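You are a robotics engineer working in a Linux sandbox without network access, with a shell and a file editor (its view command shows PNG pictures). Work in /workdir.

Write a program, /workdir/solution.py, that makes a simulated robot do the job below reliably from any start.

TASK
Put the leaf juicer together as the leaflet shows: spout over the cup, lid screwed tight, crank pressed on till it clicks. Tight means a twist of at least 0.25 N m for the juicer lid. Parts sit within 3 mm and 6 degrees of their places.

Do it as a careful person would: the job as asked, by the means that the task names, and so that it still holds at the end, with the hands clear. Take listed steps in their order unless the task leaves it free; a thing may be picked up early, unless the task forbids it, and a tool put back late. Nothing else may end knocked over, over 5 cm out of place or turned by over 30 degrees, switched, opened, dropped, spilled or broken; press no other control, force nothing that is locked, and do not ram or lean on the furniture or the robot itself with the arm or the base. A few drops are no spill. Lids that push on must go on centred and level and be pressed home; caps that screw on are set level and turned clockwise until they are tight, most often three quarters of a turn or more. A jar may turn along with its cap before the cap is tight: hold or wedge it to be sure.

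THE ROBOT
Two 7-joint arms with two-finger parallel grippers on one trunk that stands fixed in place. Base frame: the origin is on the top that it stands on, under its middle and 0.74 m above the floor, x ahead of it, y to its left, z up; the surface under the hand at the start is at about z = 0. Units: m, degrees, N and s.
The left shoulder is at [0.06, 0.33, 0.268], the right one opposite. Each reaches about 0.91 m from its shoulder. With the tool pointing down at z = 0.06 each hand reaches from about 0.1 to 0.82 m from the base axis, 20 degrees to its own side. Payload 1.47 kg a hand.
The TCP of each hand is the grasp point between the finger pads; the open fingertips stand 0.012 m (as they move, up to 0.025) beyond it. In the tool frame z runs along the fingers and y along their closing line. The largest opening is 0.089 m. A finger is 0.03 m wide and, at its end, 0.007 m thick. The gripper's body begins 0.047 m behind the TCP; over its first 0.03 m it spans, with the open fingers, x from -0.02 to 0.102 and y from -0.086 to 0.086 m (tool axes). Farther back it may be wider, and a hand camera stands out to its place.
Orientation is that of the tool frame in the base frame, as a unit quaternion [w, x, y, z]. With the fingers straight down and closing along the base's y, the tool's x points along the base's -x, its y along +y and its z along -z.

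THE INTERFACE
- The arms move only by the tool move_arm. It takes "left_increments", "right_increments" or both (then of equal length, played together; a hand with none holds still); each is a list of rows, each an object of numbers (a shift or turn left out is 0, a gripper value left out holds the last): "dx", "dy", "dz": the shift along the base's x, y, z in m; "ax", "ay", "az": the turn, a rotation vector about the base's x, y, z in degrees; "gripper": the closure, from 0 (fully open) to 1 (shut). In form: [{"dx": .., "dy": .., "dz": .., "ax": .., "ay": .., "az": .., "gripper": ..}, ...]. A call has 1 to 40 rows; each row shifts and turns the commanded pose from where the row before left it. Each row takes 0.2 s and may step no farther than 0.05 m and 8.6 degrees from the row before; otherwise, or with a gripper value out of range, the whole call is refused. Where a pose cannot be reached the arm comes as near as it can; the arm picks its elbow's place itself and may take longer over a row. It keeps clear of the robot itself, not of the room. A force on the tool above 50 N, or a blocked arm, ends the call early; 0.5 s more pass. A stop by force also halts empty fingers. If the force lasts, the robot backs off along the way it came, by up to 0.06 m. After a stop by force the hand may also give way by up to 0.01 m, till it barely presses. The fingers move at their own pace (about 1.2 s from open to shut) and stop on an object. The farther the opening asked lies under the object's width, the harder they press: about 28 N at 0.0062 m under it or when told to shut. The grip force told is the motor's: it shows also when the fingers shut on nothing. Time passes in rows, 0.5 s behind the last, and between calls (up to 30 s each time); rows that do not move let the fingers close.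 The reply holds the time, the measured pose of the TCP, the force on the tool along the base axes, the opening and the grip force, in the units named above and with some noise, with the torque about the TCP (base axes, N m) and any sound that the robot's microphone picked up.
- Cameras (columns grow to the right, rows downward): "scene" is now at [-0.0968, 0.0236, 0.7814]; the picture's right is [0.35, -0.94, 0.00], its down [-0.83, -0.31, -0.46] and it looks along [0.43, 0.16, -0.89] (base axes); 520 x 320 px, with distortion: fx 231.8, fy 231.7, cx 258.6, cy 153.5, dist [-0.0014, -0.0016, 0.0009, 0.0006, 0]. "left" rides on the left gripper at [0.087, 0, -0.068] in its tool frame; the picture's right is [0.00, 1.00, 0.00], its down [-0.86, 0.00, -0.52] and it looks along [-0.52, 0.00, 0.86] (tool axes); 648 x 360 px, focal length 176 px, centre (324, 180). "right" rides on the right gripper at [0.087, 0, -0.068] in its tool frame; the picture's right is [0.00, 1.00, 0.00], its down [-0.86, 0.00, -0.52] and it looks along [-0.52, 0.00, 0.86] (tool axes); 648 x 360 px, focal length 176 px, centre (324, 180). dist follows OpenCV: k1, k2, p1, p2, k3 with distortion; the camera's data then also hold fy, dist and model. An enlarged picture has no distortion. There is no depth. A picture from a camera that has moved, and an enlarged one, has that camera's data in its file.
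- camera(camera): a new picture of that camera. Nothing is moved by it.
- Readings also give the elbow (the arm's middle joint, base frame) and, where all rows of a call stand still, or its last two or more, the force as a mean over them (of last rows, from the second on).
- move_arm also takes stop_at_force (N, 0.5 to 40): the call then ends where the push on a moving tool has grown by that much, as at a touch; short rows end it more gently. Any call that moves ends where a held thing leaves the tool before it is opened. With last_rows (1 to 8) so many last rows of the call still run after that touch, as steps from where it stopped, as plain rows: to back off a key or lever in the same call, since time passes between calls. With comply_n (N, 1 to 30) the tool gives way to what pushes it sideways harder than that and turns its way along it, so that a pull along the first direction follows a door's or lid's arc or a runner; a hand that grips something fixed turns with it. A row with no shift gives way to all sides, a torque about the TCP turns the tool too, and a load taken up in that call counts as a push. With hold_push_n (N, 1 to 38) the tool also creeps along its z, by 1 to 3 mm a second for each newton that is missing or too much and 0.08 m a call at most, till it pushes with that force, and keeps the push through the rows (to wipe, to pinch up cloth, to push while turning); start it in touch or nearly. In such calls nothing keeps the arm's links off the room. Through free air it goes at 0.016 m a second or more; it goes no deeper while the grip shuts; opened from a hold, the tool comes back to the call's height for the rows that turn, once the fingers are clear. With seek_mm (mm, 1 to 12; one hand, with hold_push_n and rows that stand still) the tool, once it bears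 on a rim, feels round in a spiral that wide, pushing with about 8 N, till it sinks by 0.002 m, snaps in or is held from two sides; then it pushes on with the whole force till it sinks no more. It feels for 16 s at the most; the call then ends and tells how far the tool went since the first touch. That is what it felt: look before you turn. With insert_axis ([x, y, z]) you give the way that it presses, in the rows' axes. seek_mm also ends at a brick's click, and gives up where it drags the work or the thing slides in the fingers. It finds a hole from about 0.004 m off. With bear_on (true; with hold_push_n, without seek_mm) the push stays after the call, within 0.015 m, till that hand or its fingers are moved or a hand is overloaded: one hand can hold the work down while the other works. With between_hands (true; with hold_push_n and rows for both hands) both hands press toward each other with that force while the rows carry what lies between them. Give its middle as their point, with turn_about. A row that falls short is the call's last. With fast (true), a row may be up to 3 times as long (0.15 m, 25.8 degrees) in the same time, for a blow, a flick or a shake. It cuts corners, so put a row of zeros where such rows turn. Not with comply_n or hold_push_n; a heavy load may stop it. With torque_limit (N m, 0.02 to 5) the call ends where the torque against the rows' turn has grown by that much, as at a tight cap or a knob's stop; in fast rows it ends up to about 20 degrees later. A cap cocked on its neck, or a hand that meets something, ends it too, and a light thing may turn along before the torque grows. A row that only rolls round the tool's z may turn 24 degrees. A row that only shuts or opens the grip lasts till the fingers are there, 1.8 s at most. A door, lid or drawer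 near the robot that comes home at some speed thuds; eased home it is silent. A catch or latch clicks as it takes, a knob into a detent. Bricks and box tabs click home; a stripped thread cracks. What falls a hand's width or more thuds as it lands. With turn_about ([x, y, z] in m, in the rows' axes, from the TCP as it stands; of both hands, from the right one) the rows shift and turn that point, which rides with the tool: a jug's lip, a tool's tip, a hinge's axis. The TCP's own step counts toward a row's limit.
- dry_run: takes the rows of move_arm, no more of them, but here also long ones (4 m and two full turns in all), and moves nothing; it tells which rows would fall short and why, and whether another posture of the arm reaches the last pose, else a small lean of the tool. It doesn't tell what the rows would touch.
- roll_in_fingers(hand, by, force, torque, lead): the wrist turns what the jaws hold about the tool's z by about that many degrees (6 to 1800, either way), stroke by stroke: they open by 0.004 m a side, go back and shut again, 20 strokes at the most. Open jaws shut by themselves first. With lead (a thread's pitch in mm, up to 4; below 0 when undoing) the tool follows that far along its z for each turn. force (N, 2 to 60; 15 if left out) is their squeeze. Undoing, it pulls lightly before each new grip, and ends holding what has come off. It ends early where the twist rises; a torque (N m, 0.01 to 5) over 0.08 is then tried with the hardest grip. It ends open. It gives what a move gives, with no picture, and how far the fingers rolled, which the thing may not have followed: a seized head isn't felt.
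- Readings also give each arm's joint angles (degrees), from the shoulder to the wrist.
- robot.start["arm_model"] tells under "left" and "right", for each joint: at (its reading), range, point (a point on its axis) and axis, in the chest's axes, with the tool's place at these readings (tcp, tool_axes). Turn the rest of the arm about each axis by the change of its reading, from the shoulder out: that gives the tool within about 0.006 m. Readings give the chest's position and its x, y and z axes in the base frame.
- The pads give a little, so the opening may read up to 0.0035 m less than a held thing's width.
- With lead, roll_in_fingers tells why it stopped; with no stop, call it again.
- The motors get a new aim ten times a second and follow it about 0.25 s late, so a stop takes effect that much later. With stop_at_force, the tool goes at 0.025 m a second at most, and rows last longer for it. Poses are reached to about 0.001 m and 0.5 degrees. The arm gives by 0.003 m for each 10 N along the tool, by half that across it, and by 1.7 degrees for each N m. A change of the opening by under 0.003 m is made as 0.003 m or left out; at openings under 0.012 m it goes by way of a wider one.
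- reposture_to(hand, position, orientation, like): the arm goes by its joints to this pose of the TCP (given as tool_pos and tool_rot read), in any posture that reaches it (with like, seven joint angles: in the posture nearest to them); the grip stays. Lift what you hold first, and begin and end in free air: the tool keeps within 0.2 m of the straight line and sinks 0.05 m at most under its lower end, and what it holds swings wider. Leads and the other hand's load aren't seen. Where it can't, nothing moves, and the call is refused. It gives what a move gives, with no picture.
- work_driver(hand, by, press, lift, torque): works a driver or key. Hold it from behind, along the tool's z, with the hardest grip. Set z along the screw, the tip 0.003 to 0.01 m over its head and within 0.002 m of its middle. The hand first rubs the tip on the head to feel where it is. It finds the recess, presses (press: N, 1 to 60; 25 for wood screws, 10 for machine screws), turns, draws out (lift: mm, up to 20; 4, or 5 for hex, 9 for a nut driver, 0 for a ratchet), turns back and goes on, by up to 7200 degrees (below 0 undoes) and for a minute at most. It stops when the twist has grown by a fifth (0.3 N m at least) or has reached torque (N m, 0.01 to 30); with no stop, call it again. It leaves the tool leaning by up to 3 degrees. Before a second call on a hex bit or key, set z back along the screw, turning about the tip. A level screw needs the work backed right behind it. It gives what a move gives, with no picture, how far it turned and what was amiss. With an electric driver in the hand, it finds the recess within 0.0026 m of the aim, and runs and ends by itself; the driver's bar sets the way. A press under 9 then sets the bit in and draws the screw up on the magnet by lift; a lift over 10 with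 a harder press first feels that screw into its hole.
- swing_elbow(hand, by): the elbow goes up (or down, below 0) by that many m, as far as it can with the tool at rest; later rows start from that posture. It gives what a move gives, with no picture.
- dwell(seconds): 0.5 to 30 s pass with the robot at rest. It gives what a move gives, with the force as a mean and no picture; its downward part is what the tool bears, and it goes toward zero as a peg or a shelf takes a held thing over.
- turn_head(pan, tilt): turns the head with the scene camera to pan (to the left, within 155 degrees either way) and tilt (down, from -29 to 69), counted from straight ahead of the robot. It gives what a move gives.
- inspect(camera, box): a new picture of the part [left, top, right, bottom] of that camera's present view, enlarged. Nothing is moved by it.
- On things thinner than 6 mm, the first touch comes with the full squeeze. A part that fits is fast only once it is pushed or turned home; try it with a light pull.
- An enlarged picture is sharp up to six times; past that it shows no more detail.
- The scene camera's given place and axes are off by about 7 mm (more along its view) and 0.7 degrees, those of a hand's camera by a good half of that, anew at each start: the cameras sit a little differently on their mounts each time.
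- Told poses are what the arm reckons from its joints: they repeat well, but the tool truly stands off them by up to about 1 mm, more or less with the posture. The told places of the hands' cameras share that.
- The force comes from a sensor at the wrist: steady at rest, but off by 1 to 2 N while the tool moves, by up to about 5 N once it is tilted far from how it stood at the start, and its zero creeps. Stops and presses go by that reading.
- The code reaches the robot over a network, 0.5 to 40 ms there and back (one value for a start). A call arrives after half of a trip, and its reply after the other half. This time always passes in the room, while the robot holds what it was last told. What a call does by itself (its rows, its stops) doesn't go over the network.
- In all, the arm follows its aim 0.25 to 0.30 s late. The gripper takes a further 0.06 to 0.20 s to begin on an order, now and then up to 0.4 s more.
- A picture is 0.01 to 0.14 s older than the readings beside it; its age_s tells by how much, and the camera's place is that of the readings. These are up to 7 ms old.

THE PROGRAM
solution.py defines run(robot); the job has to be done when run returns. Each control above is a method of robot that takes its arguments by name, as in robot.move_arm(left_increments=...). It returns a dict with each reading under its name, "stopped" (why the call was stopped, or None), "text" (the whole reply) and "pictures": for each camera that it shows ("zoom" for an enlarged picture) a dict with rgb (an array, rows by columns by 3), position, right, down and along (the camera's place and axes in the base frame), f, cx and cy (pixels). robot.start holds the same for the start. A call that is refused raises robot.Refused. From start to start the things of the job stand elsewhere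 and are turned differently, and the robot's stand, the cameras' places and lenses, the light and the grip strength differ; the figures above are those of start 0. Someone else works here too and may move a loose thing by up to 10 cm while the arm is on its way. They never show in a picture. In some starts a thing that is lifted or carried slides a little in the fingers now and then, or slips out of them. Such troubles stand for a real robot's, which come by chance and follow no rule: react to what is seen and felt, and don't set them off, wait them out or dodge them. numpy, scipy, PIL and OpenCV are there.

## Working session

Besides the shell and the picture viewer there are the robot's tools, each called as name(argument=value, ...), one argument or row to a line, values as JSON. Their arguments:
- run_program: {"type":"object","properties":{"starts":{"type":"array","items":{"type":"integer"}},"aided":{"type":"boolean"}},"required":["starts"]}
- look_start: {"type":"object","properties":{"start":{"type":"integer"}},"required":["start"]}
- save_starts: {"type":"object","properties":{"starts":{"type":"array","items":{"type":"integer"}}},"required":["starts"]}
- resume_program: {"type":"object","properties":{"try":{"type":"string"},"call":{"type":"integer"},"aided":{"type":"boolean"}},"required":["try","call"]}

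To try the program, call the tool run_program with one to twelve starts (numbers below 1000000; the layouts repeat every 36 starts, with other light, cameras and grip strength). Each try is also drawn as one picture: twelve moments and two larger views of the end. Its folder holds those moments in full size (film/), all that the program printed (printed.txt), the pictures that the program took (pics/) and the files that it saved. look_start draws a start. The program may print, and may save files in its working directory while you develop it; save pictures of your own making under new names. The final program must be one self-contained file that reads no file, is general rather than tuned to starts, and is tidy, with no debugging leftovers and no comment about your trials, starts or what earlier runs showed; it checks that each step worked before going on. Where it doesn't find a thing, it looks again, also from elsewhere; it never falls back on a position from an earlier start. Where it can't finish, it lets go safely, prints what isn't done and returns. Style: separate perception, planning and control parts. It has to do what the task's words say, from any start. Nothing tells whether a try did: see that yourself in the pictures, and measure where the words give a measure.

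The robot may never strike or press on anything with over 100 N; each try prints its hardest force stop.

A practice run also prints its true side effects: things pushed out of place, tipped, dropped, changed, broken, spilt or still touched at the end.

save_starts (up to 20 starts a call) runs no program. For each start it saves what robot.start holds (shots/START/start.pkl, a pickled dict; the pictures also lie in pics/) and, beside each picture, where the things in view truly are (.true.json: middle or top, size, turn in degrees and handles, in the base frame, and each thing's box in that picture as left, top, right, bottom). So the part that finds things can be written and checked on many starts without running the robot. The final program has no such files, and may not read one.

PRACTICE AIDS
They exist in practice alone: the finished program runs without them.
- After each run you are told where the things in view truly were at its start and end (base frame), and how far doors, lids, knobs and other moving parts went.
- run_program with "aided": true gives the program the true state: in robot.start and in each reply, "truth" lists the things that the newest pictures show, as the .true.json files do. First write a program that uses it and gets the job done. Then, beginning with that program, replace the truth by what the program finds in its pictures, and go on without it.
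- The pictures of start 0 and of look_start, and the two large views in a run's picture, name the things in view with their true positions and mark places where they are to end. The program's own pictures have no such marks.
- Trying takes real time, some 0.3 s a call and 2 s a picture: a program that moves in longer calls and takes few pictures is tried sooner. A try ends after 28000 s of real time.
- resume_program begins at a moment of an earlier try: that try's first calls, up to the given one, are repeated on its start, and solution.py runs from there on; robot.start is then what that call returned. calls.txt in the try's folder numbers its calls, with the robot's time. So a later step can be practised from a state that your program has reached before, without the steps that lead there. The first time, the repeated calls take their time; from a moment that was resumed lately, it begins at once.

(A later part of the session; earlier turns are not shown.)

```bash
cd /workdir; cat src/25_arm.py src/27_world.py src/50_routes.py
```

```text
class Arm:
    """One arm's chain of joints. Postures are rows of seven angles in radians."""

    def __init__(self, model, chest):
        points = apply(chest, model["point"])
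        self.axes = unit(np.array(model["axis"])) @ chest[:3, :3].T
        self.home = chest @ pose(model["tcp"], Rotation.from_matrix(np.transpose(model["tool_axes"])).as_matrix())
        for joint, angle in enumerate(model["at"]):
            undo = pose(points[joint]) @ turn(self.axes[joint], -angle) @ pose(-points[joint])
            points[joint:], self.home = apply(undo, points[joint:]), undo @ self.home
            self.axes[joint:] = self.axes[joint:] @ undo[:3, :3].T
        self.points, self.shoulder = points, points[1]
        self.foot = shift(*self.shoulder[:2])
        self.handed, self.outward = np.sign(self.axes[0, 2]), np.sign(self.shoulder[1])
        self.roll_turn = np.sign(self.axes[6] @ self.home[:3, 2]) * np.eye(7)[6]   # rolls the tool about its z
        self.limits = np.radians(model["range"]).T
        self.skews = np.cross(np.eye(3), self.axes[:, None])
        balls = [(link, self.shoulder + np.multiply(place, (MM, self.handed * MM, MM)), radius * MM)
                 for link, start, end, radius in ARM_RODS
                 for place in np.linspace(start, end, int(np.linalg.norm(np.subtract(end, start)) / 40) + 2)]
        self.ball_links, self.ball_centres, self.ball_radii = map(np.array, zip(*balls))

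    def links(self, postures):
        """How each link has moved from where it is when the arm stands straight up."""
        moved = np.tile(np.eye(4), (len(postures), 8, 1, 1))
        angles = postures[:, :, None, None]
        spins = np.eye(3) + np.sin(angles) * self.skews + (1 - np.cos(angles)) * (self.skews @ self.skews)
        moved[:, 1:, :3, :3] = spins
        moved[:, 1:, :3, 3] = self.points - (spins @ self.points[..., None])[..., 0]
        for joint in range(1, 7):
            moved[:, joint + 1] = moved[:, joint] @ moved[:, joint + 1]
        return moved

    def tools(self, postures):
        return self.links(postures)[:, 7] @ self.home

    def balls(self, postures, in_hand=np.empty((0, 3))):
        """Where the centres of the balls that fill the arm are, followed by some points of the tool's frame."""
        moved = self.links(postures)
        return np.concatenate([*(apply(moved[:, link], self.ball_centres[self.ball_links == link]) for link in range(2, 8)),
                               apply(moved[:, 7] @ self.home, in_hand)], 1)

    def solve(self, targets, postures, rounds=8, locked=()):
        """Postures that put the tool on the targets with the least turning, and whether each does."""
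        for _ in range(rounds):
            moved = self.links(postures)
            tools, spins = moved[:, 7] @ self.home, moved[:, :7, :3, :3]
            axes = (spins @ self.axes[..., None])[..., 0]
            levers = tools[:, None, :3, 3] - moved[:, :7, :3, 3] - (spins @ self.points[..., None])[..., 0]
            effects = np.concatenate([np.cross(axes, levers), 0.3 * axes], 2)
            effects[:, list(locked)] = 0
            twists = Rotation.from_matrix(targets[:, :3, :3] @ tools[:, :3, :3].transpose(0, 2, 1)).as_rotvec()
            errors = np.c_[targets[:, :3, 3] - tools[:, :3, 3], 0.3 * twists]
            damped = effects.transpose(0, 2, 1) @ effects + 1e-4 * np.eye(6)
            steps = (effects @ np.linalg.solve(damped, errors[..., None]))[..., 0]
            postures = postures + steps / np.maximum(1, abs(steps).max(1, keepdims=True) / 0.5)
        return postures, np.linalg.norm(errors, axis=1) < 0.5 * MM

    def postures(self, targets, swivel):
        """Elbow-up postures for the targets, with the upper arm rolled by this angle."""
        away = targets[:, :3, 3] - 0.25 * targets[:, :3, 2] - self.shoulder
        seeds = np.tile(np.radians([0, 0, swivel, 110, 0, 70, 0]), (len(targets), 1))
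        seeds[:, 0] = self.handed * np.arctan2(away[:, 1], away[:, 0]) - 0.7 * seeds[:, 2]
        roll = self.tools(seeds)[:, :3, :3].transpose(0, 2, 1) @ targets[:, :3, :3]
        seeds += np.arctan2(roll[:, 1, 0] - roll[:, 0, 1], roll[:, 0, 0] + roll[:, 1, 1])[:, None] * self.roll_turn
        postures, solved = self.solve(targets, seeds, 16, locked=[2])
        return np.radians(wrap(np.degrees(postures))), solved

    def past_mast(self, postures):
        """Whether the hand has swung inward as far as the mast, or farther."""
        x, y = (self.tools(postures)[:, :2, 3] - self.shoulder[:2]).T
        return np.degrees(np.arctan2(self.outward * y, x)) < -95

    def slack(self, postures):
        """How many degrees the nearest joint stop is away."""
        return np.degrees(np.minimum(postures - self.limits[0], self.limits[1] - postures)).min(-1)


class World:
    """What is known so far of the robot and of the things round it."""

    def __init__(self, start):
        chest = pose(start["chest position"], np.transpose(start["chest axes"]))
        self.arms = {side: Arm(start["arm_model"][side], chest) for side in SIDES}
        self.postures, self.tools, self.openings = {}, {}, {}
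        self.table = None
        self.places = {}    # poses of the things that stand somewhere
        self.fitted = []    # the parts that are in the juicer
        self.loads = {}     # for a hand that holds a part: the part and its pose in the tool's frame
        self.ways = {thing: thing.rest_poses[:thing.usual] for thing in (base, *PARTS)}   # how each may lie now
        self.read(start)

    def read(self, reply):
        for side in SIDES:
            rotation = Rotation.from_quat(np.roll(reply[f"{side}_tool_rot"], -1)).as_matrix()
            self.tools[side] = pose(reply[f"{side}_tool_pos"], rotation)
            self.postures[side] = np.radians(reply[f"{side}_joint angles"])
            self.openings[side] = reply[f"{side}_opening"]

    def load_pose(self, side):
        return self.tools[side] @ self.loads[side][1]

    def middle(self, thing):
        return apply(self.places[thing], thing.shape.middle)

    def changed_near(self, part, before):
        """Whether a part or anything near it lies otherwise than at these earlier places."""
        return any(thing not in before or length(apply(frame - before[thing], thing.shape.skin)).max() > 8 * MM
                   for thing, frame in self.places.items() if length(self.middle(thing) - self.middle(part)) < 0.2)

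    def loose_parts(self):
        held = [part for part, _ in self.loads.values()]
        return [part for part in SEARCH_ORDER if part not in self.fitted + held]

    def lose(self, part):
        """Notes that a part may now lie anywhere and any way up."""
        self.places.pop(part, None)
        self.ways[part] = part.rest_poses

    def things(self, without=()):
        """The placed shapes of what stands on the table or is held."""
        held = [(part, self.load_pose(side)) for side, (part, _) in self.loads.items()]
        return [(thing.shape, frame) for thing, frame in [*self.places.items(), *held] if thing not in without]

    def stands(self):
        """The placed shapes of those parts of the robot that never move."""
        return [(MAST, np.eye(4))] + [(ARM_FOOT, arm.foot) for arm in self.arms.values()]

    def body(self, side):
        """The placed shapes of an arm and its hand."""
        arm = self.arms[side]
        return [(Shape(Balls(arm.balls(self.postures[side][None])[0], arm.ball_radii)), np.eye(4)),
                (gripper(round(self.openings[side] / MM)), self.tools[side])]

    def robot_shapes(self):
        return self.stands() + self.body("left") + self.body("right")

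    def on_table(self, points, margin):
        return (abs(apply(inverse(self.table), points)[:, :2]) < TABLE_HALF - margin).all(1)

    def table_points(self, spacing, margin, z=0.0):
        spans = [np.arange(margin - half, half - margin, spacing) for half in TABLE_HALF]
        return apply(self.table, grid(*spans, [z]))


def room_at(points, solids):
    """How far points lie from the nearest of these placed shapes."""
    return np.min([shape.gap(frame, points) for shape, frame in solids], axis=0)


# ======================================================================================
# Planning: ways through the air
# ======================================================================================

LOW_THINGS = 0.11      # no loose part stands higher
TALL_THINGS = 0.28     # nor does the leaflet
MARGIN = 0.025         # kept from everything on the way
SCATTER = np.radians([12, 12, 12, 15, 8, 8, 40])   # of the postures that are tried near a route's ends


class NoWay(Trouble):
    """An arm can't get to where it is wanted."""


def high_postures(arm, radii, bearings, rolls):
    """Postures with the hand high up and pointing down, at bearings from the shoulder that count outward."""
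    radius, bearing, roll = grid(radii, bearings, rolls).T
    tools = flat_pose(*arm.shoulder[:2], 0.36, bearing * arm.outward) @ flat_pose(radius, 0, 0, 180 + roll) @ TOOL_DOWN
    postures, solved = arm.postures(tools, 0)
    return postures[solved & (arm.slack(postures) > 4)]


class Airspace:
    """Finds postures and routes that keep an arm, its hand and its load clear of everything."""

    def __init__(self, world):
        self.world = world
        self.perches = {side: high_postures(arm, [0.21, 0.3, 0.44, 0.58], range(-130, 171, 20), [-135, -65, 0, 65, 135])
                        for side, arm in world.arms.items()}
        self.parkings = {side: self.balls(side, high_postures(arm, [0.3, 0.55], range(-10, 171, 20), [0]))
                         for side, arm in world.arms.items()}

    def balls(self, side, postures, opening=None):
        """Balls that wrap the arm, its hand and its load in each posture: centres, radii and link numbers."""
        arm = self.world.arms[side]
        if side in self.world.loads and opening is None:
            part, grasp = self.world.loads[side]
            centres, radii = hand_balls(self.world.openings[side])
            centres, radii = np.vstack([centres, apply(grasp, part.shape.middle)]), np.r_[radii, part.shape.radius]
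        else:
            centres, radii = hand_balls(opening or WIDEST)
        return arm.balls(postures, centres), np.r_[arm.ball_radii, radii], np.r_[arm.ball_links, np.full(len(radii), 8)]

    def tall_things(self):
        tall = [(thing.shape, frame) for thing, frame in self.world.places.items()
                if apply(frame, thing.shape.skin)[:, 2].max() > LOW_THINGS]
        return tall + [(WALLS, self.world.table)]

    def rooms(self, centres, radii, links, solids):
        """For each posture, the room left to each solid, to the robot's stands and to the arm itself."""
        outer, wrist, upper = links >= 4, links >= 6, links <= 3
        rooms = [(shape.gap(frame, centres) - radii).min(1) for shape, frame in solids]
        rooms.append((room_at(centres[:, outer], self.world.stands()) - radii[outer]).min(1))
        rooms.append((gaps_between(centres[:, wrist], centres[:, upper], radii[upper]) - radii[wrist, None]).min((1, 2)))
        return np.transpose(rooms)

    def flight_rooms(self, centres, radii, links, solids):
        """As `rooms`, and the height over what may stand on the table as well."""
        floor = np.where((links >= 4) & (leaflet not in self.world.places), TALL_THINGS, LOW_THINGS)
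        return np.c_[self.rooms(centres, radii, links, solids), (centres[..., 2] - radii - floor).min(1)]

    def wrapped(self, side, postures):
        """An arm in all of these postures at once, as a placed shape."""
        centres, radii, _ = self.balls(side, postures)
        return Shape(Balls(centres.reshape(-1, 3), np.tile(radii, len(postures)))), np.eye(4)

    def free_perches(self, side, solids):
        perches = self.perches[side]
        return perches[self.flight_rooms(*self.balls(side, perches), solids).min(1) > 1.5 * MARGIN]

    def routes(self, side, stops, later=()):
        """A route that takes the other arm out of the way, if need be, and this arm's route to the first stop.

        The other arm has to be clear of all the stops, and had best be clear of the way to the later ones too.
        """
        present = self.world.postures[side]
        aside = Roadmap(self, other(side), present)
        legs = itertools.pairwise([present, *stops, *later])
        way = np.vstack([np.linspace(a, b, int(effort(b - a) / 0.3) + 2) for a, b in legs])
        centres, radii, _ = self.balls(other(side), aside.nodes)
        needed, wanted = (np.array([(shape.gap(frame, balls) - radii).min() for balls in centres])
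                          for shape, frame in (self.wrapped(side, np.array(stops)), self.wrapped(side, way)))
        drawbacks = np.where(needed > 0.012, 80 * np.maximum(0, 0.06 - needed) + 25 * np.maximum(0, 0.06 - wanted), np.inf)
        drawbacks += 5 * aside.arm.past_mast(aside.nodes) + 2 * (centres[:, -1, 0] < -0.15)
        drawbacks[1:aside.first_perch] += 1
        for _ in range(3):
            retreat = aside.path(drawbacks)
            if retreat is None:
                break
            try:
                return aside.legs(retreat), self.route(side, stops[0], aside.nodes[retreat[-1]])
            except NoWay:
                drawbacks[length(aside.nodes[:, :4] - aside.nodes[retreat[-1], :4]) < 0.5] = np.inf
        raise NoWay(f"the {side} arm has no free way")

    def route(self, side, goal, beside):
        """An arm's route to a posture while the other arm stands in the posture `beside`."""
        roadmap = Roadmap(self, side, beside, goal)
        path = roadmap.path(np.where(np.arange(len(roadmap.nodes)) == 1, 0, np.inf))
        if path is None:
            raise NoWay(f"the {side} arm has no free way")
        return roadmap.legs(path)

    def route_home(self, side):
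        """A route that takes an arm back to its own side, as far as that is possible."""
        roadmap = Roadmap(self, side, self.world.postures[other(side)])
        home = high_postures(roadmap.arm, [0.4], [30], [0])
        return roadmap.legs(roadmap.path(5 * effort((roadmap.nodes - home) * (np.arange(7) < 6))) or [])

    def room_beside(self, side, centres, radii):
        """For the balls of an arm in some postures, the most room that the other arm can leave them."""
        parked, sizes, links = self.parkings[other(side)]
        free = self.flight_rooms(parked, sizes, links, self.tall_things()).min(1) > MARGIN
        near = (length(centres - self.world.arms[other(side)].shoulder) < 0.35).any(1)
        room = np.full(len(centres), 0.2)
        if near.any():
            room[near] = np.max([(gaps_between(centres[near], balls[links < 5], sizes[links < 5]) - radii[:, None]).min((1, 2))
                                 for balls in parked[free]], axis=0)
        return room

    def lookouts(self, points):
        """For postures of either arm: the side, the posture, and how well its camera sees each point."""
        screens = self.world.things() + self.world.stands()
        found = []
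        for side, arm in self.world.arms.items():
            perches = self.free_perches(side, self.tall_things())
            perches = perches[~arm.past_mast(perches)]
            for posture, camera in zip(perches, arm.tools(perches) @ CAMERA_MOUNT):
                x, y, z = apply(inverse(camera), points).T
                ranges = np.linalg.norm(points - camera[:3, 3], axis=1)
                seen = (abs(x) < 1.3 * z) & (y > -0.85 * z) & (y < 0.1 * z) & (ranges < 0.65)
                if seen.any():
                    seen[seen] = np.isinf(range_to(screens, camera[:3, 3], unit(points[seen] - camera[:3, 3])))
                    found.append((side, posture, seen * (1.2 - ranges)))
        return found


class Roadmap:
    """Postures of an arm, the present one and any goal first, joined by straight lines of the joints.

    The other arm stands in the posture `beside`. A line is checked only when a path is to use it.
    """

    def __init__(self, airspace, side, beside, *goal):
        self.airspace, self.side, self.arm = airspace, side, airspace.world.arms[side]
        self.solids = airspace.tall_things() + [airspace.wrapped(other(side), beside[None])]
        ends = np.array([airspace.world.postures[side], *goal])
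        self.end_balls = airspace.balls(side, ends)
        self.end_rooms = airspace.flight_rooms(*self.end_balls, self.solids)
        raised, solved = self.arm.solve(shift(z=0.12) @ self.arm.tools(ends), ends)
        near = np.repeat(ends, 60, 0) + np.random.default_rng(0).normal(size=(60 * len(ends), 7)) * SCATTER
        near = np.vstack([raised[solved], near])
        special = np.vstack([ends, near[(self.arm.slack(near) > 4) & self.clear(near)]])
        self.first_perch = len(special)
        self.nodes = np.vstack([special, airspace.free_perches(side, self.solids)])
        self.costs = 0.5 + effort(self.nodes - self.nodes[:, None])
        between = self.costs[len(ends):, len(ends):]
        between[between > 1.5] = np.inf
        self.passable = functools.cache(self.check_line)

    def clear(self, postures):
        """Whether each posture keeps the margin, which is smaller near an end that has less room itself."""
        balls = self.airspace.balls(self.side, postures)
        away = length(balls[0][:, None] - self.end_balls[0]).mean(2)
        needed = np.minimum(MARGIN, (self.end_rooms + 0.1 * away[..., None]).min(1) - 4 * MM)
        return (self.airspace.flight_rooms(*balls, self.solids) >= needed).all(1)

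    def check_line(self, first, second):
        return self.clear(joint_line(self.nodes[first], self.nodes[second])).all()

    def path(self, drawbacks):
        """The nodes on the way to the node for which the way's cost and the drawback add up to the least."""
        for _ in range(1500):
            totals, before = dijkstra(self.costs, indices=0, return_predecessors=True)
            if np.isinf(totals + drawbacks).all():
                break
            path = [np.argmin(totals + drawbacks)]
            while path[0] != 0:
                path.insert(0, before[path[0]])
            blocked = [(a, b) for a, b in itertools.pairwise(path) if not self.passable(a, b)]
            if not blocked:
                return path
            for a, b in blocked:
                self.costs[a, b] = self.costs[b, a] = np.inf
        return None

    def legs(self, path):
        """The postures to go through along a path, with its needless corners cut."""
        if len(path) < 2:
            return []
        reach = max(index for index in range(1, len(path)) if self.passable(path[0], path[index]))
        return short_legs(self.arm, self.nodes[path[0]], self.nodes[path[reach]]) + self.legs(path[reach:])


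def other(side):
    return SIDES[1 - SIDES.index(side)]


def effort(turns):
    """How much of a move these joint turns are; the last joint counts least."""
    return length(turns * (1, 1, 1, 1, 0.6, 0.6, 0.35))


def joint_line(start, end):
    return np.linspace(start, end, int(effort(end - start) / 0.06) + 2)


def short_legs(arm, start, end):
    """Cuts a line of the joints into legs in which the tool neither swings wide nor sags."""
    path = arm.tools(np.linspace(start, end, 9))[:, :3, 3]
    wide = np.linalg.norm(path - np.linspace(path[0], path[-1], 9), axis=1).max()
    if wide < 0.13 and path[:, 2].min() > path[[0, -1], 2].min() - 0.025:
        return [end]
    return short_legs(arm, start, (start + end) / 2) + short_legs(arm, (start + end) / 2, end)
```

```bash
cd /workdir; cat src/55_grasps.py src/60_control.py
```

```text
# ======================================================================================
# Planning: which hand takes a part how, and where to
# ======================================================================================

class OutOfReach(Trouble):
    """No way is known to get a part from where it lies into the juicer."""


@dataclasses.dataclass
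class Site:
    """A pose of the tool that an arm can come straight down to or, in the air, along its fingers."""

    tool: np.ndarray
    lift: float              # how far off the straight way begins
    postures: np.ndarray     # from there to the site
    cost: float


@dataclasses.dataclass
class Move:
    """One carry of a part: into the juicer or, if it has to be turned up or passed on, to a spot on the table."""

    part: Thing
    side: str
    grip: Grip
    hold: np.ndarray      # the tool's pose in the part's frame
    pick: Site
    drop: Site = None
    target: np.ndarray = None
    seats: bool = False
    cost: float = 0.0
    giver: "Move" = None  # the other hand's move that brings the part, if it is taken over in the air

    @property
    def first(self):
        return self.giver or self


EASY = 7          # a cost up to which no better way is sought
BACK_OFF = 0.1    # how far apart the hands stand before and after they meet


def cheapest(moves):
    return min(filter(None, moves), key=lambda move: move.cost, default=None)


def shortfall(values, ample, least):
    """A cost that is 0 for ample values, nears 1 as they shrink and is endless below the least."""
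    return np.where(values < least, np.inf, np.maximum(0, 1 - values / ample) ** 2)


class Planner:
    def __init__(self, world, airspace):
        self.world, self.airspace = world, airspace
        self.spoilt = []     # sides and tool poses at which something has gone wrong

    def next_move(self, part):
        """The first carry of the cheapest way to get a part into the juicer."""
        best, place = None, self.world.places[part]
        for stops, passed in ((0, False), (1, False), (0, True), (1, True), (2, False)):
            best = cheapest([best, self.best_move(part, place, stops, passed)])
            if best and best.cost < EASY * (1 + stops + passed):
                break
        if best is None:
            raise OutOfReach(f"neither hand can bring the {part.name} to its place")
        return best

    def best_move(self, part, place, stops, passed=False):
        """The first carry of the cheapest way with so many stops on the table; at the last the part stands upright."""
        if passed and tilt_of(place) < 45:
            return None
        picks = self.picks(part, place, part.grips + part.other_grips if stops or passed else part.grips)
        if passed:
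            picks = self.takeovers(part, picks)
        if stops == 0:
            return cheapest(self.fittings(part, picks))
        options = []
        for move in self.stagings(part, picks, [rest for rest in part.rest_poses if (tilt_of(rest) < 1) == (stops == 1)]):
            onward = self.best_move(part, move.target, stops - 1)
            if onward:
                options.append(dataclasses.replace(move, cost=move.cost + onward.cost + 3))
                if onward.cost < EASY * stops or len(options) == 3:
                    break
        return cheapest(options)

    def way_down(self, move):
        """The rest of a carry that puts the part in the fingers down on the table."""
        best = cheapest(self.stagings(move.part, [move], move.part.rest_poses))
        if best is None:
            raise Trouble(f"there is no place to put the {move.part.name} down")
        return best

    def picks(self, part, place, grips):
        """All ways to take up a part that lies at this pose."""
        moves, ignored = [], [part, *self.in_line(part, place)]
        for grip in grips:
            holds = np.array([grip.hold(bearing) for bearing in grip.bearings])
            holds = holds[handy(place @ holds)]
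            if len(holds) and not grip.aside:
                fingers = apply(holds, gripper(round(grip.width + grip.spare)).skin)
                holds = holds[part.shape.gap(np.eye(4), fingers).min(1) > 2.5 * MM]
            for side in SIDES if len(holds) else ():
                sites = self.sites(side, grip.width + grip.spare, place @ holds, self.lift(part, place), ignored)
                moves += [Move(part, side, grip, hold, site,
                               cost=site.cost + 0.5 * effort(site.postures[0] - self.world.postures[side]))
                          for hold, site in zip(holds, sites) if site]
        return moves

    def takeovers(self, part, picks):
        """For the picks of a part that isn't upright, how the other hand can take it by its top in the air."""
        grip, moves = part.grips[0], []
        holds = np.array([grip.hold(bearing) for bearing in grip.bearings])
        hands = apply(holds, gripper(round(WIDEST / MM)).skin)
        meetings = {side: list(filter(None, self.midair_sites(side, self.meeting_poses(side)))) for side in SIDES if picks}
        for (giver, _), alike in itertools.groupby(picks, lambda pick: (pick.side, pick.grip)):
            pick, taker = cheapest(alike), other(giver)
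            rooms = gripper(round(pick.grip.width)).gap(pick.hold, hands).min(1)
            for hold in holds[rooms > max(4 * MM, rooms.max() - 0.5 * MM)][:2] if meetings[taker] else ():
                tools = np.array([site.tool for site in meetings[taker]]) @ inverse(hold) @ pick.hold
                moves.append(cheapest(
                    Move(part, taker, grip, hold, taking, giver=dataclasses.replace(pick, drop=giving),
                         cost=pick.cost + giving.cost + taking.cost + 3)
                    for taking, giving in zip(meetings[taker], self.midair_sites(giver, tools)) if giving))
        return sorted(filter(None, moves), key=lambda move: move.side)

    def meeting_poses(self, side):
        """Poses of a tool high over the table in which it points level toward the other arm's side."""
        x, y, z, heading, roll = grid([0.25, 0.38, 0.5], np.linspace(-0.3, 0.3, 5), [0.22, 0.3], [-30, 0, 30], range(0, 360, 90)).T
        tools = (flat_pose(x, y, z, heading - 90 * self.world.arms[side].outward) @ turn(Y_AXIS, 90)
                 @ flat_pose(0, 0, 0, roll))
        return tools[self.world.on_table(tools[:, :3, 3], 0.15)]

    def fittings(self, part, picks):
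        """Those picks that can go on into the juicer, each with where it ends."""
        seat = self.world.places[base] @ part.seat_pose
        moves = []
        for (side, _), alike in itertools.groupby(picks, lambda pick: (pick.side, pick.grip)):
            alike = sorted(alike, key=lambda pick: pick.cost)[:None if part.keyed else 1]
            yaws = [0] if part.keyed else range(0, 360, 15)
            moves += self.carries(side, part, [(pick, seat @ turn(Z_AXIS, yaw)) for pick in alike for yaw in yaws], True)
        return moves

    def stagings(self, part, picks, rests):
        """The cheapest few carries to a free spot on the table, no two to the same spot and way of lying."""
        targets = [(spot, yaw) for spot in self.free_spots(part) for yaw in range(0, 360, 30)]
        moves = []
        for rest in rests:
            centred = pose(-apply(rest, part.shape.middle) * (1, 1, 0)) @ rest
            found = []
            for (side, _), alike in itertools.groupby(picks, lambda pick: (pick.side, pick.grip)):
                pick = cheapest([pick for pick in alike if handy((rest @ pick.hold)[None])[0]])
                if pick and targets:
                    found += self.carries(side, part, [(pick, flat_pose(*spot, yaw) @ centred) for spot, yaw in targets], False)
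            by_spot = collections.defaultdict(list)
            for move in found:
                by_spot[tuple(np.round(apply(move.target, part.shape.middle), 3))].append(move)
            moves += map(cheapest, by_spot.values())
        return sorted(moves, key=lambda move: move.cost)[:6]

    def carries(self, side, part, pairs, seats):
        """Moves for pairs of a pick and a target, as far as the arm can set the part down there."""
        tools = np.array([target @ pick.hold for pick, target in pairs])
        grip = pairs[0][0].grip
        lift = max(self.lift(part, target) for _, target in pairs)
        sites = self.sites(side, grip.width + min(grip.spare, 12), tools, lift, [part, *self.in_line(part, pairs[0][1])])
        return [dataclasses.replace(pick, drop=site, target=target, seats=seats,
                                    cost=pick.cost + site.cost + 0.3 * effort(site.postures[0] - pick.pick.postures[0]))
                for (pick, target), site in zip(pairs, sites) if site]

    def free_spots(self, part):
        """A few clear spots on the table, those first that both arms reach with ease."""
        points = self.world.table_points(0.025, 0.1, 0.02)
        points = points[points[:, 0] > 0.12]
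        room = room_at(points, self.world.things(without=[part]) + self.world.stands() + [(WALLS, self.world.table)])
        reaches = np.array([np.linalg.norm(points[:, :2] - arm.shoulder[:2], axis=1) for arm in self.world.arms.values()])
        awkward = np.maximum(0, abs(reaches - 0.45) - 0.12)
        merits = np.where(room > 0.065, 1 + 3 * np.minimum(room, 0.13) - awkward.sum(0) - 2 * awkward.min(0), 0)
        return [(x, y, 0) for x, y, _ in peaks(points, merits, 0.12, 6, 0)]

    def in_line(self, part, place):
        """The fitted parts that a part at this pose is in or on."""
        middle = apply(place, part.shape.middle)
        return [thing for thing in self.world.fitted if length((self.world.places[thing][:3, 3] - middle)[:2]) < 0.036]

    def lift(self, part, place):
        """How far a part has to rise from this pose to pass over everything near it."""
        tops = [apply(frame, thing.shape.skin)[:, 2].max() for thing, frame in self.world.places.items()
                if thing in self.world.fitted and np.linalg.norm((frame - place)[:2, 3]) < 0.13]
        return max(tops + [LOW_THINGS]) + MARGIN + 0.005 + part.shape.radius - apply(place, part.shape.middle)[2]

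    def sites(self, side, opening_mm, tools, lift, ignored):
        """For each tool pose a site, or None where the hand or the arm can't get there."""
        arm, sites = self.world.arms[side], [None] * len(tools)
        wrists = np.linalg.norm(tools[:, :3, 3] - 0.25 * tools[:, :3, 2] - arm.shoulder, axis=1)
        costs = np.where(handy(tools) & (wrists < 0.74), (180 - tilt_of(tools)) / 60, np.inf)
        for tool in (tool for hand, tool in self.spoilt if hand == side):
            costs += (length(tools[:, :3, 3] - tool[:3, 3]) < 0.05) * (1.5 + 3 * (abs(tools - tool).max((1, 2)) < 0.4))
        solids = self.world.things(without=ignored) + [(WALLS, self.world.table)]
        chosen = np.flatnonzero(np.isfinite(costs))
        if len(chosen):
            costs[chosen] += 4 * shortfall(self.hand_room(opening_mm, tools[chosen], solids), 0.02, 2 * MM)
        for swivel in (0, 35, -35, 70, -70):
            chosen = [index for index, site in enumerate(sites)
                      if np.isfinite(costs[index]) and (site is None or site.cost > costs[index] + 0.5 + abs(swivel) / 100)]
            if not chosen:
                break
            postures, hardship = self.descents(side, opening_mm * MM, tools[chosen], lift, swivel, solids)
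            for index, stages, cost in zip(chosen, postures.swapaxes(0, 1), costs[chosen] + hardship):
                if cost < (sites[index].cost if sites[index] else np.inf):
                    sites[index] = Site(tools[index], lift, stages, cost)
        return sites

    def hand_room(self, opening_mm, tools, solids):
        """The least room that the hand has on its way down to each of these poses."""
        hand = gripper(round(opening_mm))
        near = [(shape, frame) for shape, frame in solids + self.world.stands()
                if shape.gap(frame, tools[:, :3, 3]).min() < 0.2]
        room = np.where(apply(tools, hand.skin)[..., 2].min(1) > 0.5 * MM, 0.1, -1)
        centres, radii = hand_balls(opening_mm * MM)
        for rise, (shape, frame) in itertools.product((0, 0.03, 0.07), near):
            raised = shift(z=rise) @ tools
            close = (room > 0) & ((shape.gap(frame, apply(raised, centres)) - radii).min(1) < 0.02)
            if close.any():
                room[close] = np.minimum(room[close], shape.gap(frame, apply(raised[close], hand.skin)).min(1))
        return room

    def descents(self, side, opening, tools, lift, swivel, solids):
        """The postures over, halfway down to and at each tool pose, and how hard these are on the arm."""
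        arm = self.world.arms[side]
        stages = [arm.postures(shift(z=lift) @ tools, swivel)]
        for rise in (lift / 2, 0):
            stages.append(arm.solve(shift(z=rise) @ tools, stages[-1][0], 6))
        postures, solved = map(np.array, zip(*stages))
        centres, radii, links = self.airspace.balls(side, postures.reshape(-1, 7), opening)
        bare = links < 8
        large = [(shape, frame) for shape, frame in solids if shape.radius > 0.1]
        rooms = np.c_[self.airspace.rooms(centres[:, bare], radii[bare], links[bare], large),
                      (centres[:, bare, 2] - radii[bare]).min(1)].min(1).reshape(3, -1).min(0)
        rooms = np.minimum(rooms, self.airspace.rooms(centres[:len(tools)], radii, links, large).min(1))
        beside = self.airspace.room_beside(side, centres, radii).reshape(3, -1).min(0)
        costs = (abs(swivel) / 100 + 3 * arm.past_mast(postures[0]) + strain(arm, postures)
                 + 4 * shortfall(rooms, 0.05, 0.008) + 3 * shortfall(beside, 0.08, 0.012))
        return postures, np.where(solved.all(0), costs, np.inf)

    def midair_sites(self, side, tools):
        """For each tool pose in the air a site, or None where the arm can't get there."""
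        arm = self.world.arms[side]
        stages = [arm.postures(tools @ shift(z=-BACK_OFF), 0)]
        stages.append(arm.solve(tools, stages[0][0]))
        postures, solved = map(np.array, zip(*stages))
        rooms = self.airspace.flight_rooms(*self.airspace.balls(side, postures.reshape(-1, 7), WIDEST),
                                           self.airspace.tall_things()).min(1).reshape(2, -1).min(0)
        costs = strain(arm, postures) + 4 * shortfall(rooms, 0.06, MARGIN) + 4 * tools[:, 2, 3]
        return [Site(tool, BACK_OFF, stages, cost) if cost < np.inf else None
                for tool, stages, cost in zip(tools, postures.swapaxes(0, 1), np.where(solved.all(0), costs, np.inf))]

    def free_roll(self, side, longest):
        """The ends of a span of turns about the fingers, from the present pose, in which the hand meets nothing."""
        world, angles = self.world, np.arange(-longest, longest + 1, 10)
        arm = world.arms[side]
        postures = world.postures[side] + np.radians(angles)[:, None] * arm.roll_turn
        solids = (world.things(without=[base, *PARTS]) + [(WALLS, world.table)]
                  + [self.airspace.wrapped(other(side), world.postures[other(side)][None])])
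        rooms = self.airspace.rooms(*self.airspace.balls(side, postures), solids).min(1)
        blocked = angles[(rooms < min(0.015, rooms[angles == 0][0] - MM)) | (arm.slack(postures) < 12)]
        low = blocked[blocked < 0].max(initial=-longest - 10) + 10
        high = blocked[blocked > 0].min(initial=longest + 10) - 10
        span = min(longest, high - low)
        start = np.clip(-span / 2, low, high - span)
        return start, start + span


def strain(arm, postures):
    """How hard some stages of postures are on the arm: near a stop, stretched out, or with a straight wrist."""
    return (2 * shortfall(arm.slack(postures).min(0), 20, 2) + 3 * shortfall(np.degrees(postures[..., 3]).min(0), 60, 25)
            + shortfall(abs(np.degrees(postures[..., 5])).min(0), 20, 5))


def handy(tools):
    """Whether the fingers point down or slant, closing level, with the camera not underneath."""
    return (tools[:, 2, 2] < -0.35) & (abs(tools[:, 2, 1]) < 0.15) & (tools[:, 2, 0] > -0.5)


# ======================================================================================
# Control: moving the arms and the fingers
# ======================================================================================

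class Lost(Trouble):
    """A part has left the fingers or its place, through no fault of the plan."""


class Link:
    """The robot's controls. Each reply keeps the world up to date."""

    def __init__(self, robot, world):
        self.robot, self.world = robot, world
        self.settled = True

    def __call__(self, control, **arguments):
        try:
            reply = getattr(self.robot, control)(**arguments)
        except self.robot.Refused as refusal:
            raise Trouble(f"{control} was refused: {refusal}") from refusal
        if "left_tool_pos" in reply:
            self.world.read(reply)
            self.settled = control == "dwell"
        return reply

    def settle(self):
        if not self.settled:
            self("dwell", seconds=0.5)


class Motion:
    def __init__(self, link, world, airspace):
        self.link, self.world, self.airspace = link, world, airspace
        self.asked = dict.fromkeys(SIDES, WIDEST)

    def fingers(self, side, opening):
        self.asked[side] = opening = float(np.clip(opening, 0, WIDEST))
        self.link("move_arm", **{f"{side}_increments": [{"gripper": 1 - opening / WIDEST}]})

    def grasp(self, side, grip):
        """Shuts the fingers hard. Tells whether they stopped on something as wide as this grip."""
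        self.fingers(side, (grip.width - 10) * MM)
        return -4.5 < self.world.openings[side] / MM - grip.width < 3

    def check_loads(self):
        for side, (part, _) in self.world.loads.items():
            if self.world.openings[side] < self.asked[side] + 2.5 * MM:
                del self.world.loads[side]
                self.world.lose(part)
                raise Lost(f"the {part.name} slipped out of the fingers")

    def rows(self, side, rows, **options):
        """Plays rows of twists. Tells whether something stopped them, and gives the last reply's text."""
        names = ("dx", "dy", "dz", "ax", "ay", "az")
        rows = [dict(zip(names, map(float, np.r_[row[:3], np.degrees(row[3:])]))) for row in rows]
        for first in range(0, len(rows), 40):
            reply = self.link("move_arm", **{f"{side}_increments": rows[first:first + 40]}, **options)
            self.check_loads()
            if reply["stopped"]:
                break
        return bool(reply["stopped"]), reply["text"]

    def glide(self, side, target, step=0.03, **options):
        """Takes the tool straight toward a pose. Tells whether something stopped it."""
        return self.rows(side, rows_between(self.world.tools[side], target, step), **options)[0]

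    def reach(self, side, target, step=0.03):
        """Takes the tool straight to a pose through free air."""
        if self.glide(side, target, step) or distance(self.world.tools[side], target) > 5 * MM:
            raise Trouble(f"the {side} hand didn't get where it should")

    def lower(self, side, target, gentle=0.006, force=4):
        """Takes the tool to a pose below, slowly over the last stretch. Tells whether it touched something."""
        start = self.world.tools[side]
        if start[2, 3] - target[2, 3] > gentle + MM:
            near = shift(z=gentle) @ target
            rows = rows_between(start, near, 0.005) + rows_between(near, target, 0.0015)
        else:
            rows = rows_between(start, target, 0.0015)
        return self.rows(side, rows, stop_at_force=force)[0]

    def rise(self, side, height):
        """Takes the tool straight up to this height, easing off first."""
        start = self.world.tools[side]
        way = height - start[2, 3]
        if way > MM:
            eased = shift(z=min(way, 0.016)) @ start
            self.rows(side, rows_between(start, eased, 0.008) + rows_between(eased, shift(z=way) @ start, 0.025))

    def press(self, side, force, rows=10, **options):
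        """Pushes along the fingers with this force for a while. Gives the reply's text."""
        return self.rows(side, np.zeros((rows, 6)), hold_push_n=force, **options)[1]

    def feel_for_hole(self, side):
        self.press(side, 8, seek_mm=3, insert_axis=[0, 0, -1])

    def travel(self, side, stops, later=()):
        """Takes an arm through the air to the first of some postures, and the other one out of the way of all."""
        try:
            retreat, advance = self.airspace.routes(side, stops, later)
        except NoWay:
            self.follow(side, self.airspace.route_home(side))
            retreat, advance = self.airspace.routes(side, stops, later)
        self.follow(other(side), retreat)
        self.follow(side, advance)

    def follow(self, side, route):
        arm = self.world.arms[side]
        for posture in route:
            tool = arm.tools(posture[None])[0]
            try:
                stopped = self.link("reposture_to", hand=side, position=tool[:3, 3].tolist(),
                                    orientation=np.roll(Rotation.from_matrix(tool[:3, :3]).as_quat(), 1).tolist(),
                                    like=np.degrees(posture).tolist())["stopped"]
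            except Trouble:
                path = arm.tools(joint_line(self.world.postures[side], posture))
                stopped, _ = self.rows(side, [row for a, b in zip(path, path[1:]) for row in rows_between(a, b, 0.04)])
            self.check_loads()
            if stopped or distance(self.world.tools[side], tool) > 0.02:
                raise Trouble(f"the {side} arm was stopped on its way")


def rows_between(start, end, step):
    """Equal twists, along and about the base's axes, that lead from one pose to another."""
    twist = np.r_[end[:3, 3] - start[:3, 3], twist_of(end @ inverse(start))[3:]]
    count = int(max(np.linalg.norm(twist[:3]) / step, np.degrees(np.linalg.norm(twist[3:])) / 7)) + 1
    return [twist / count] * count
```

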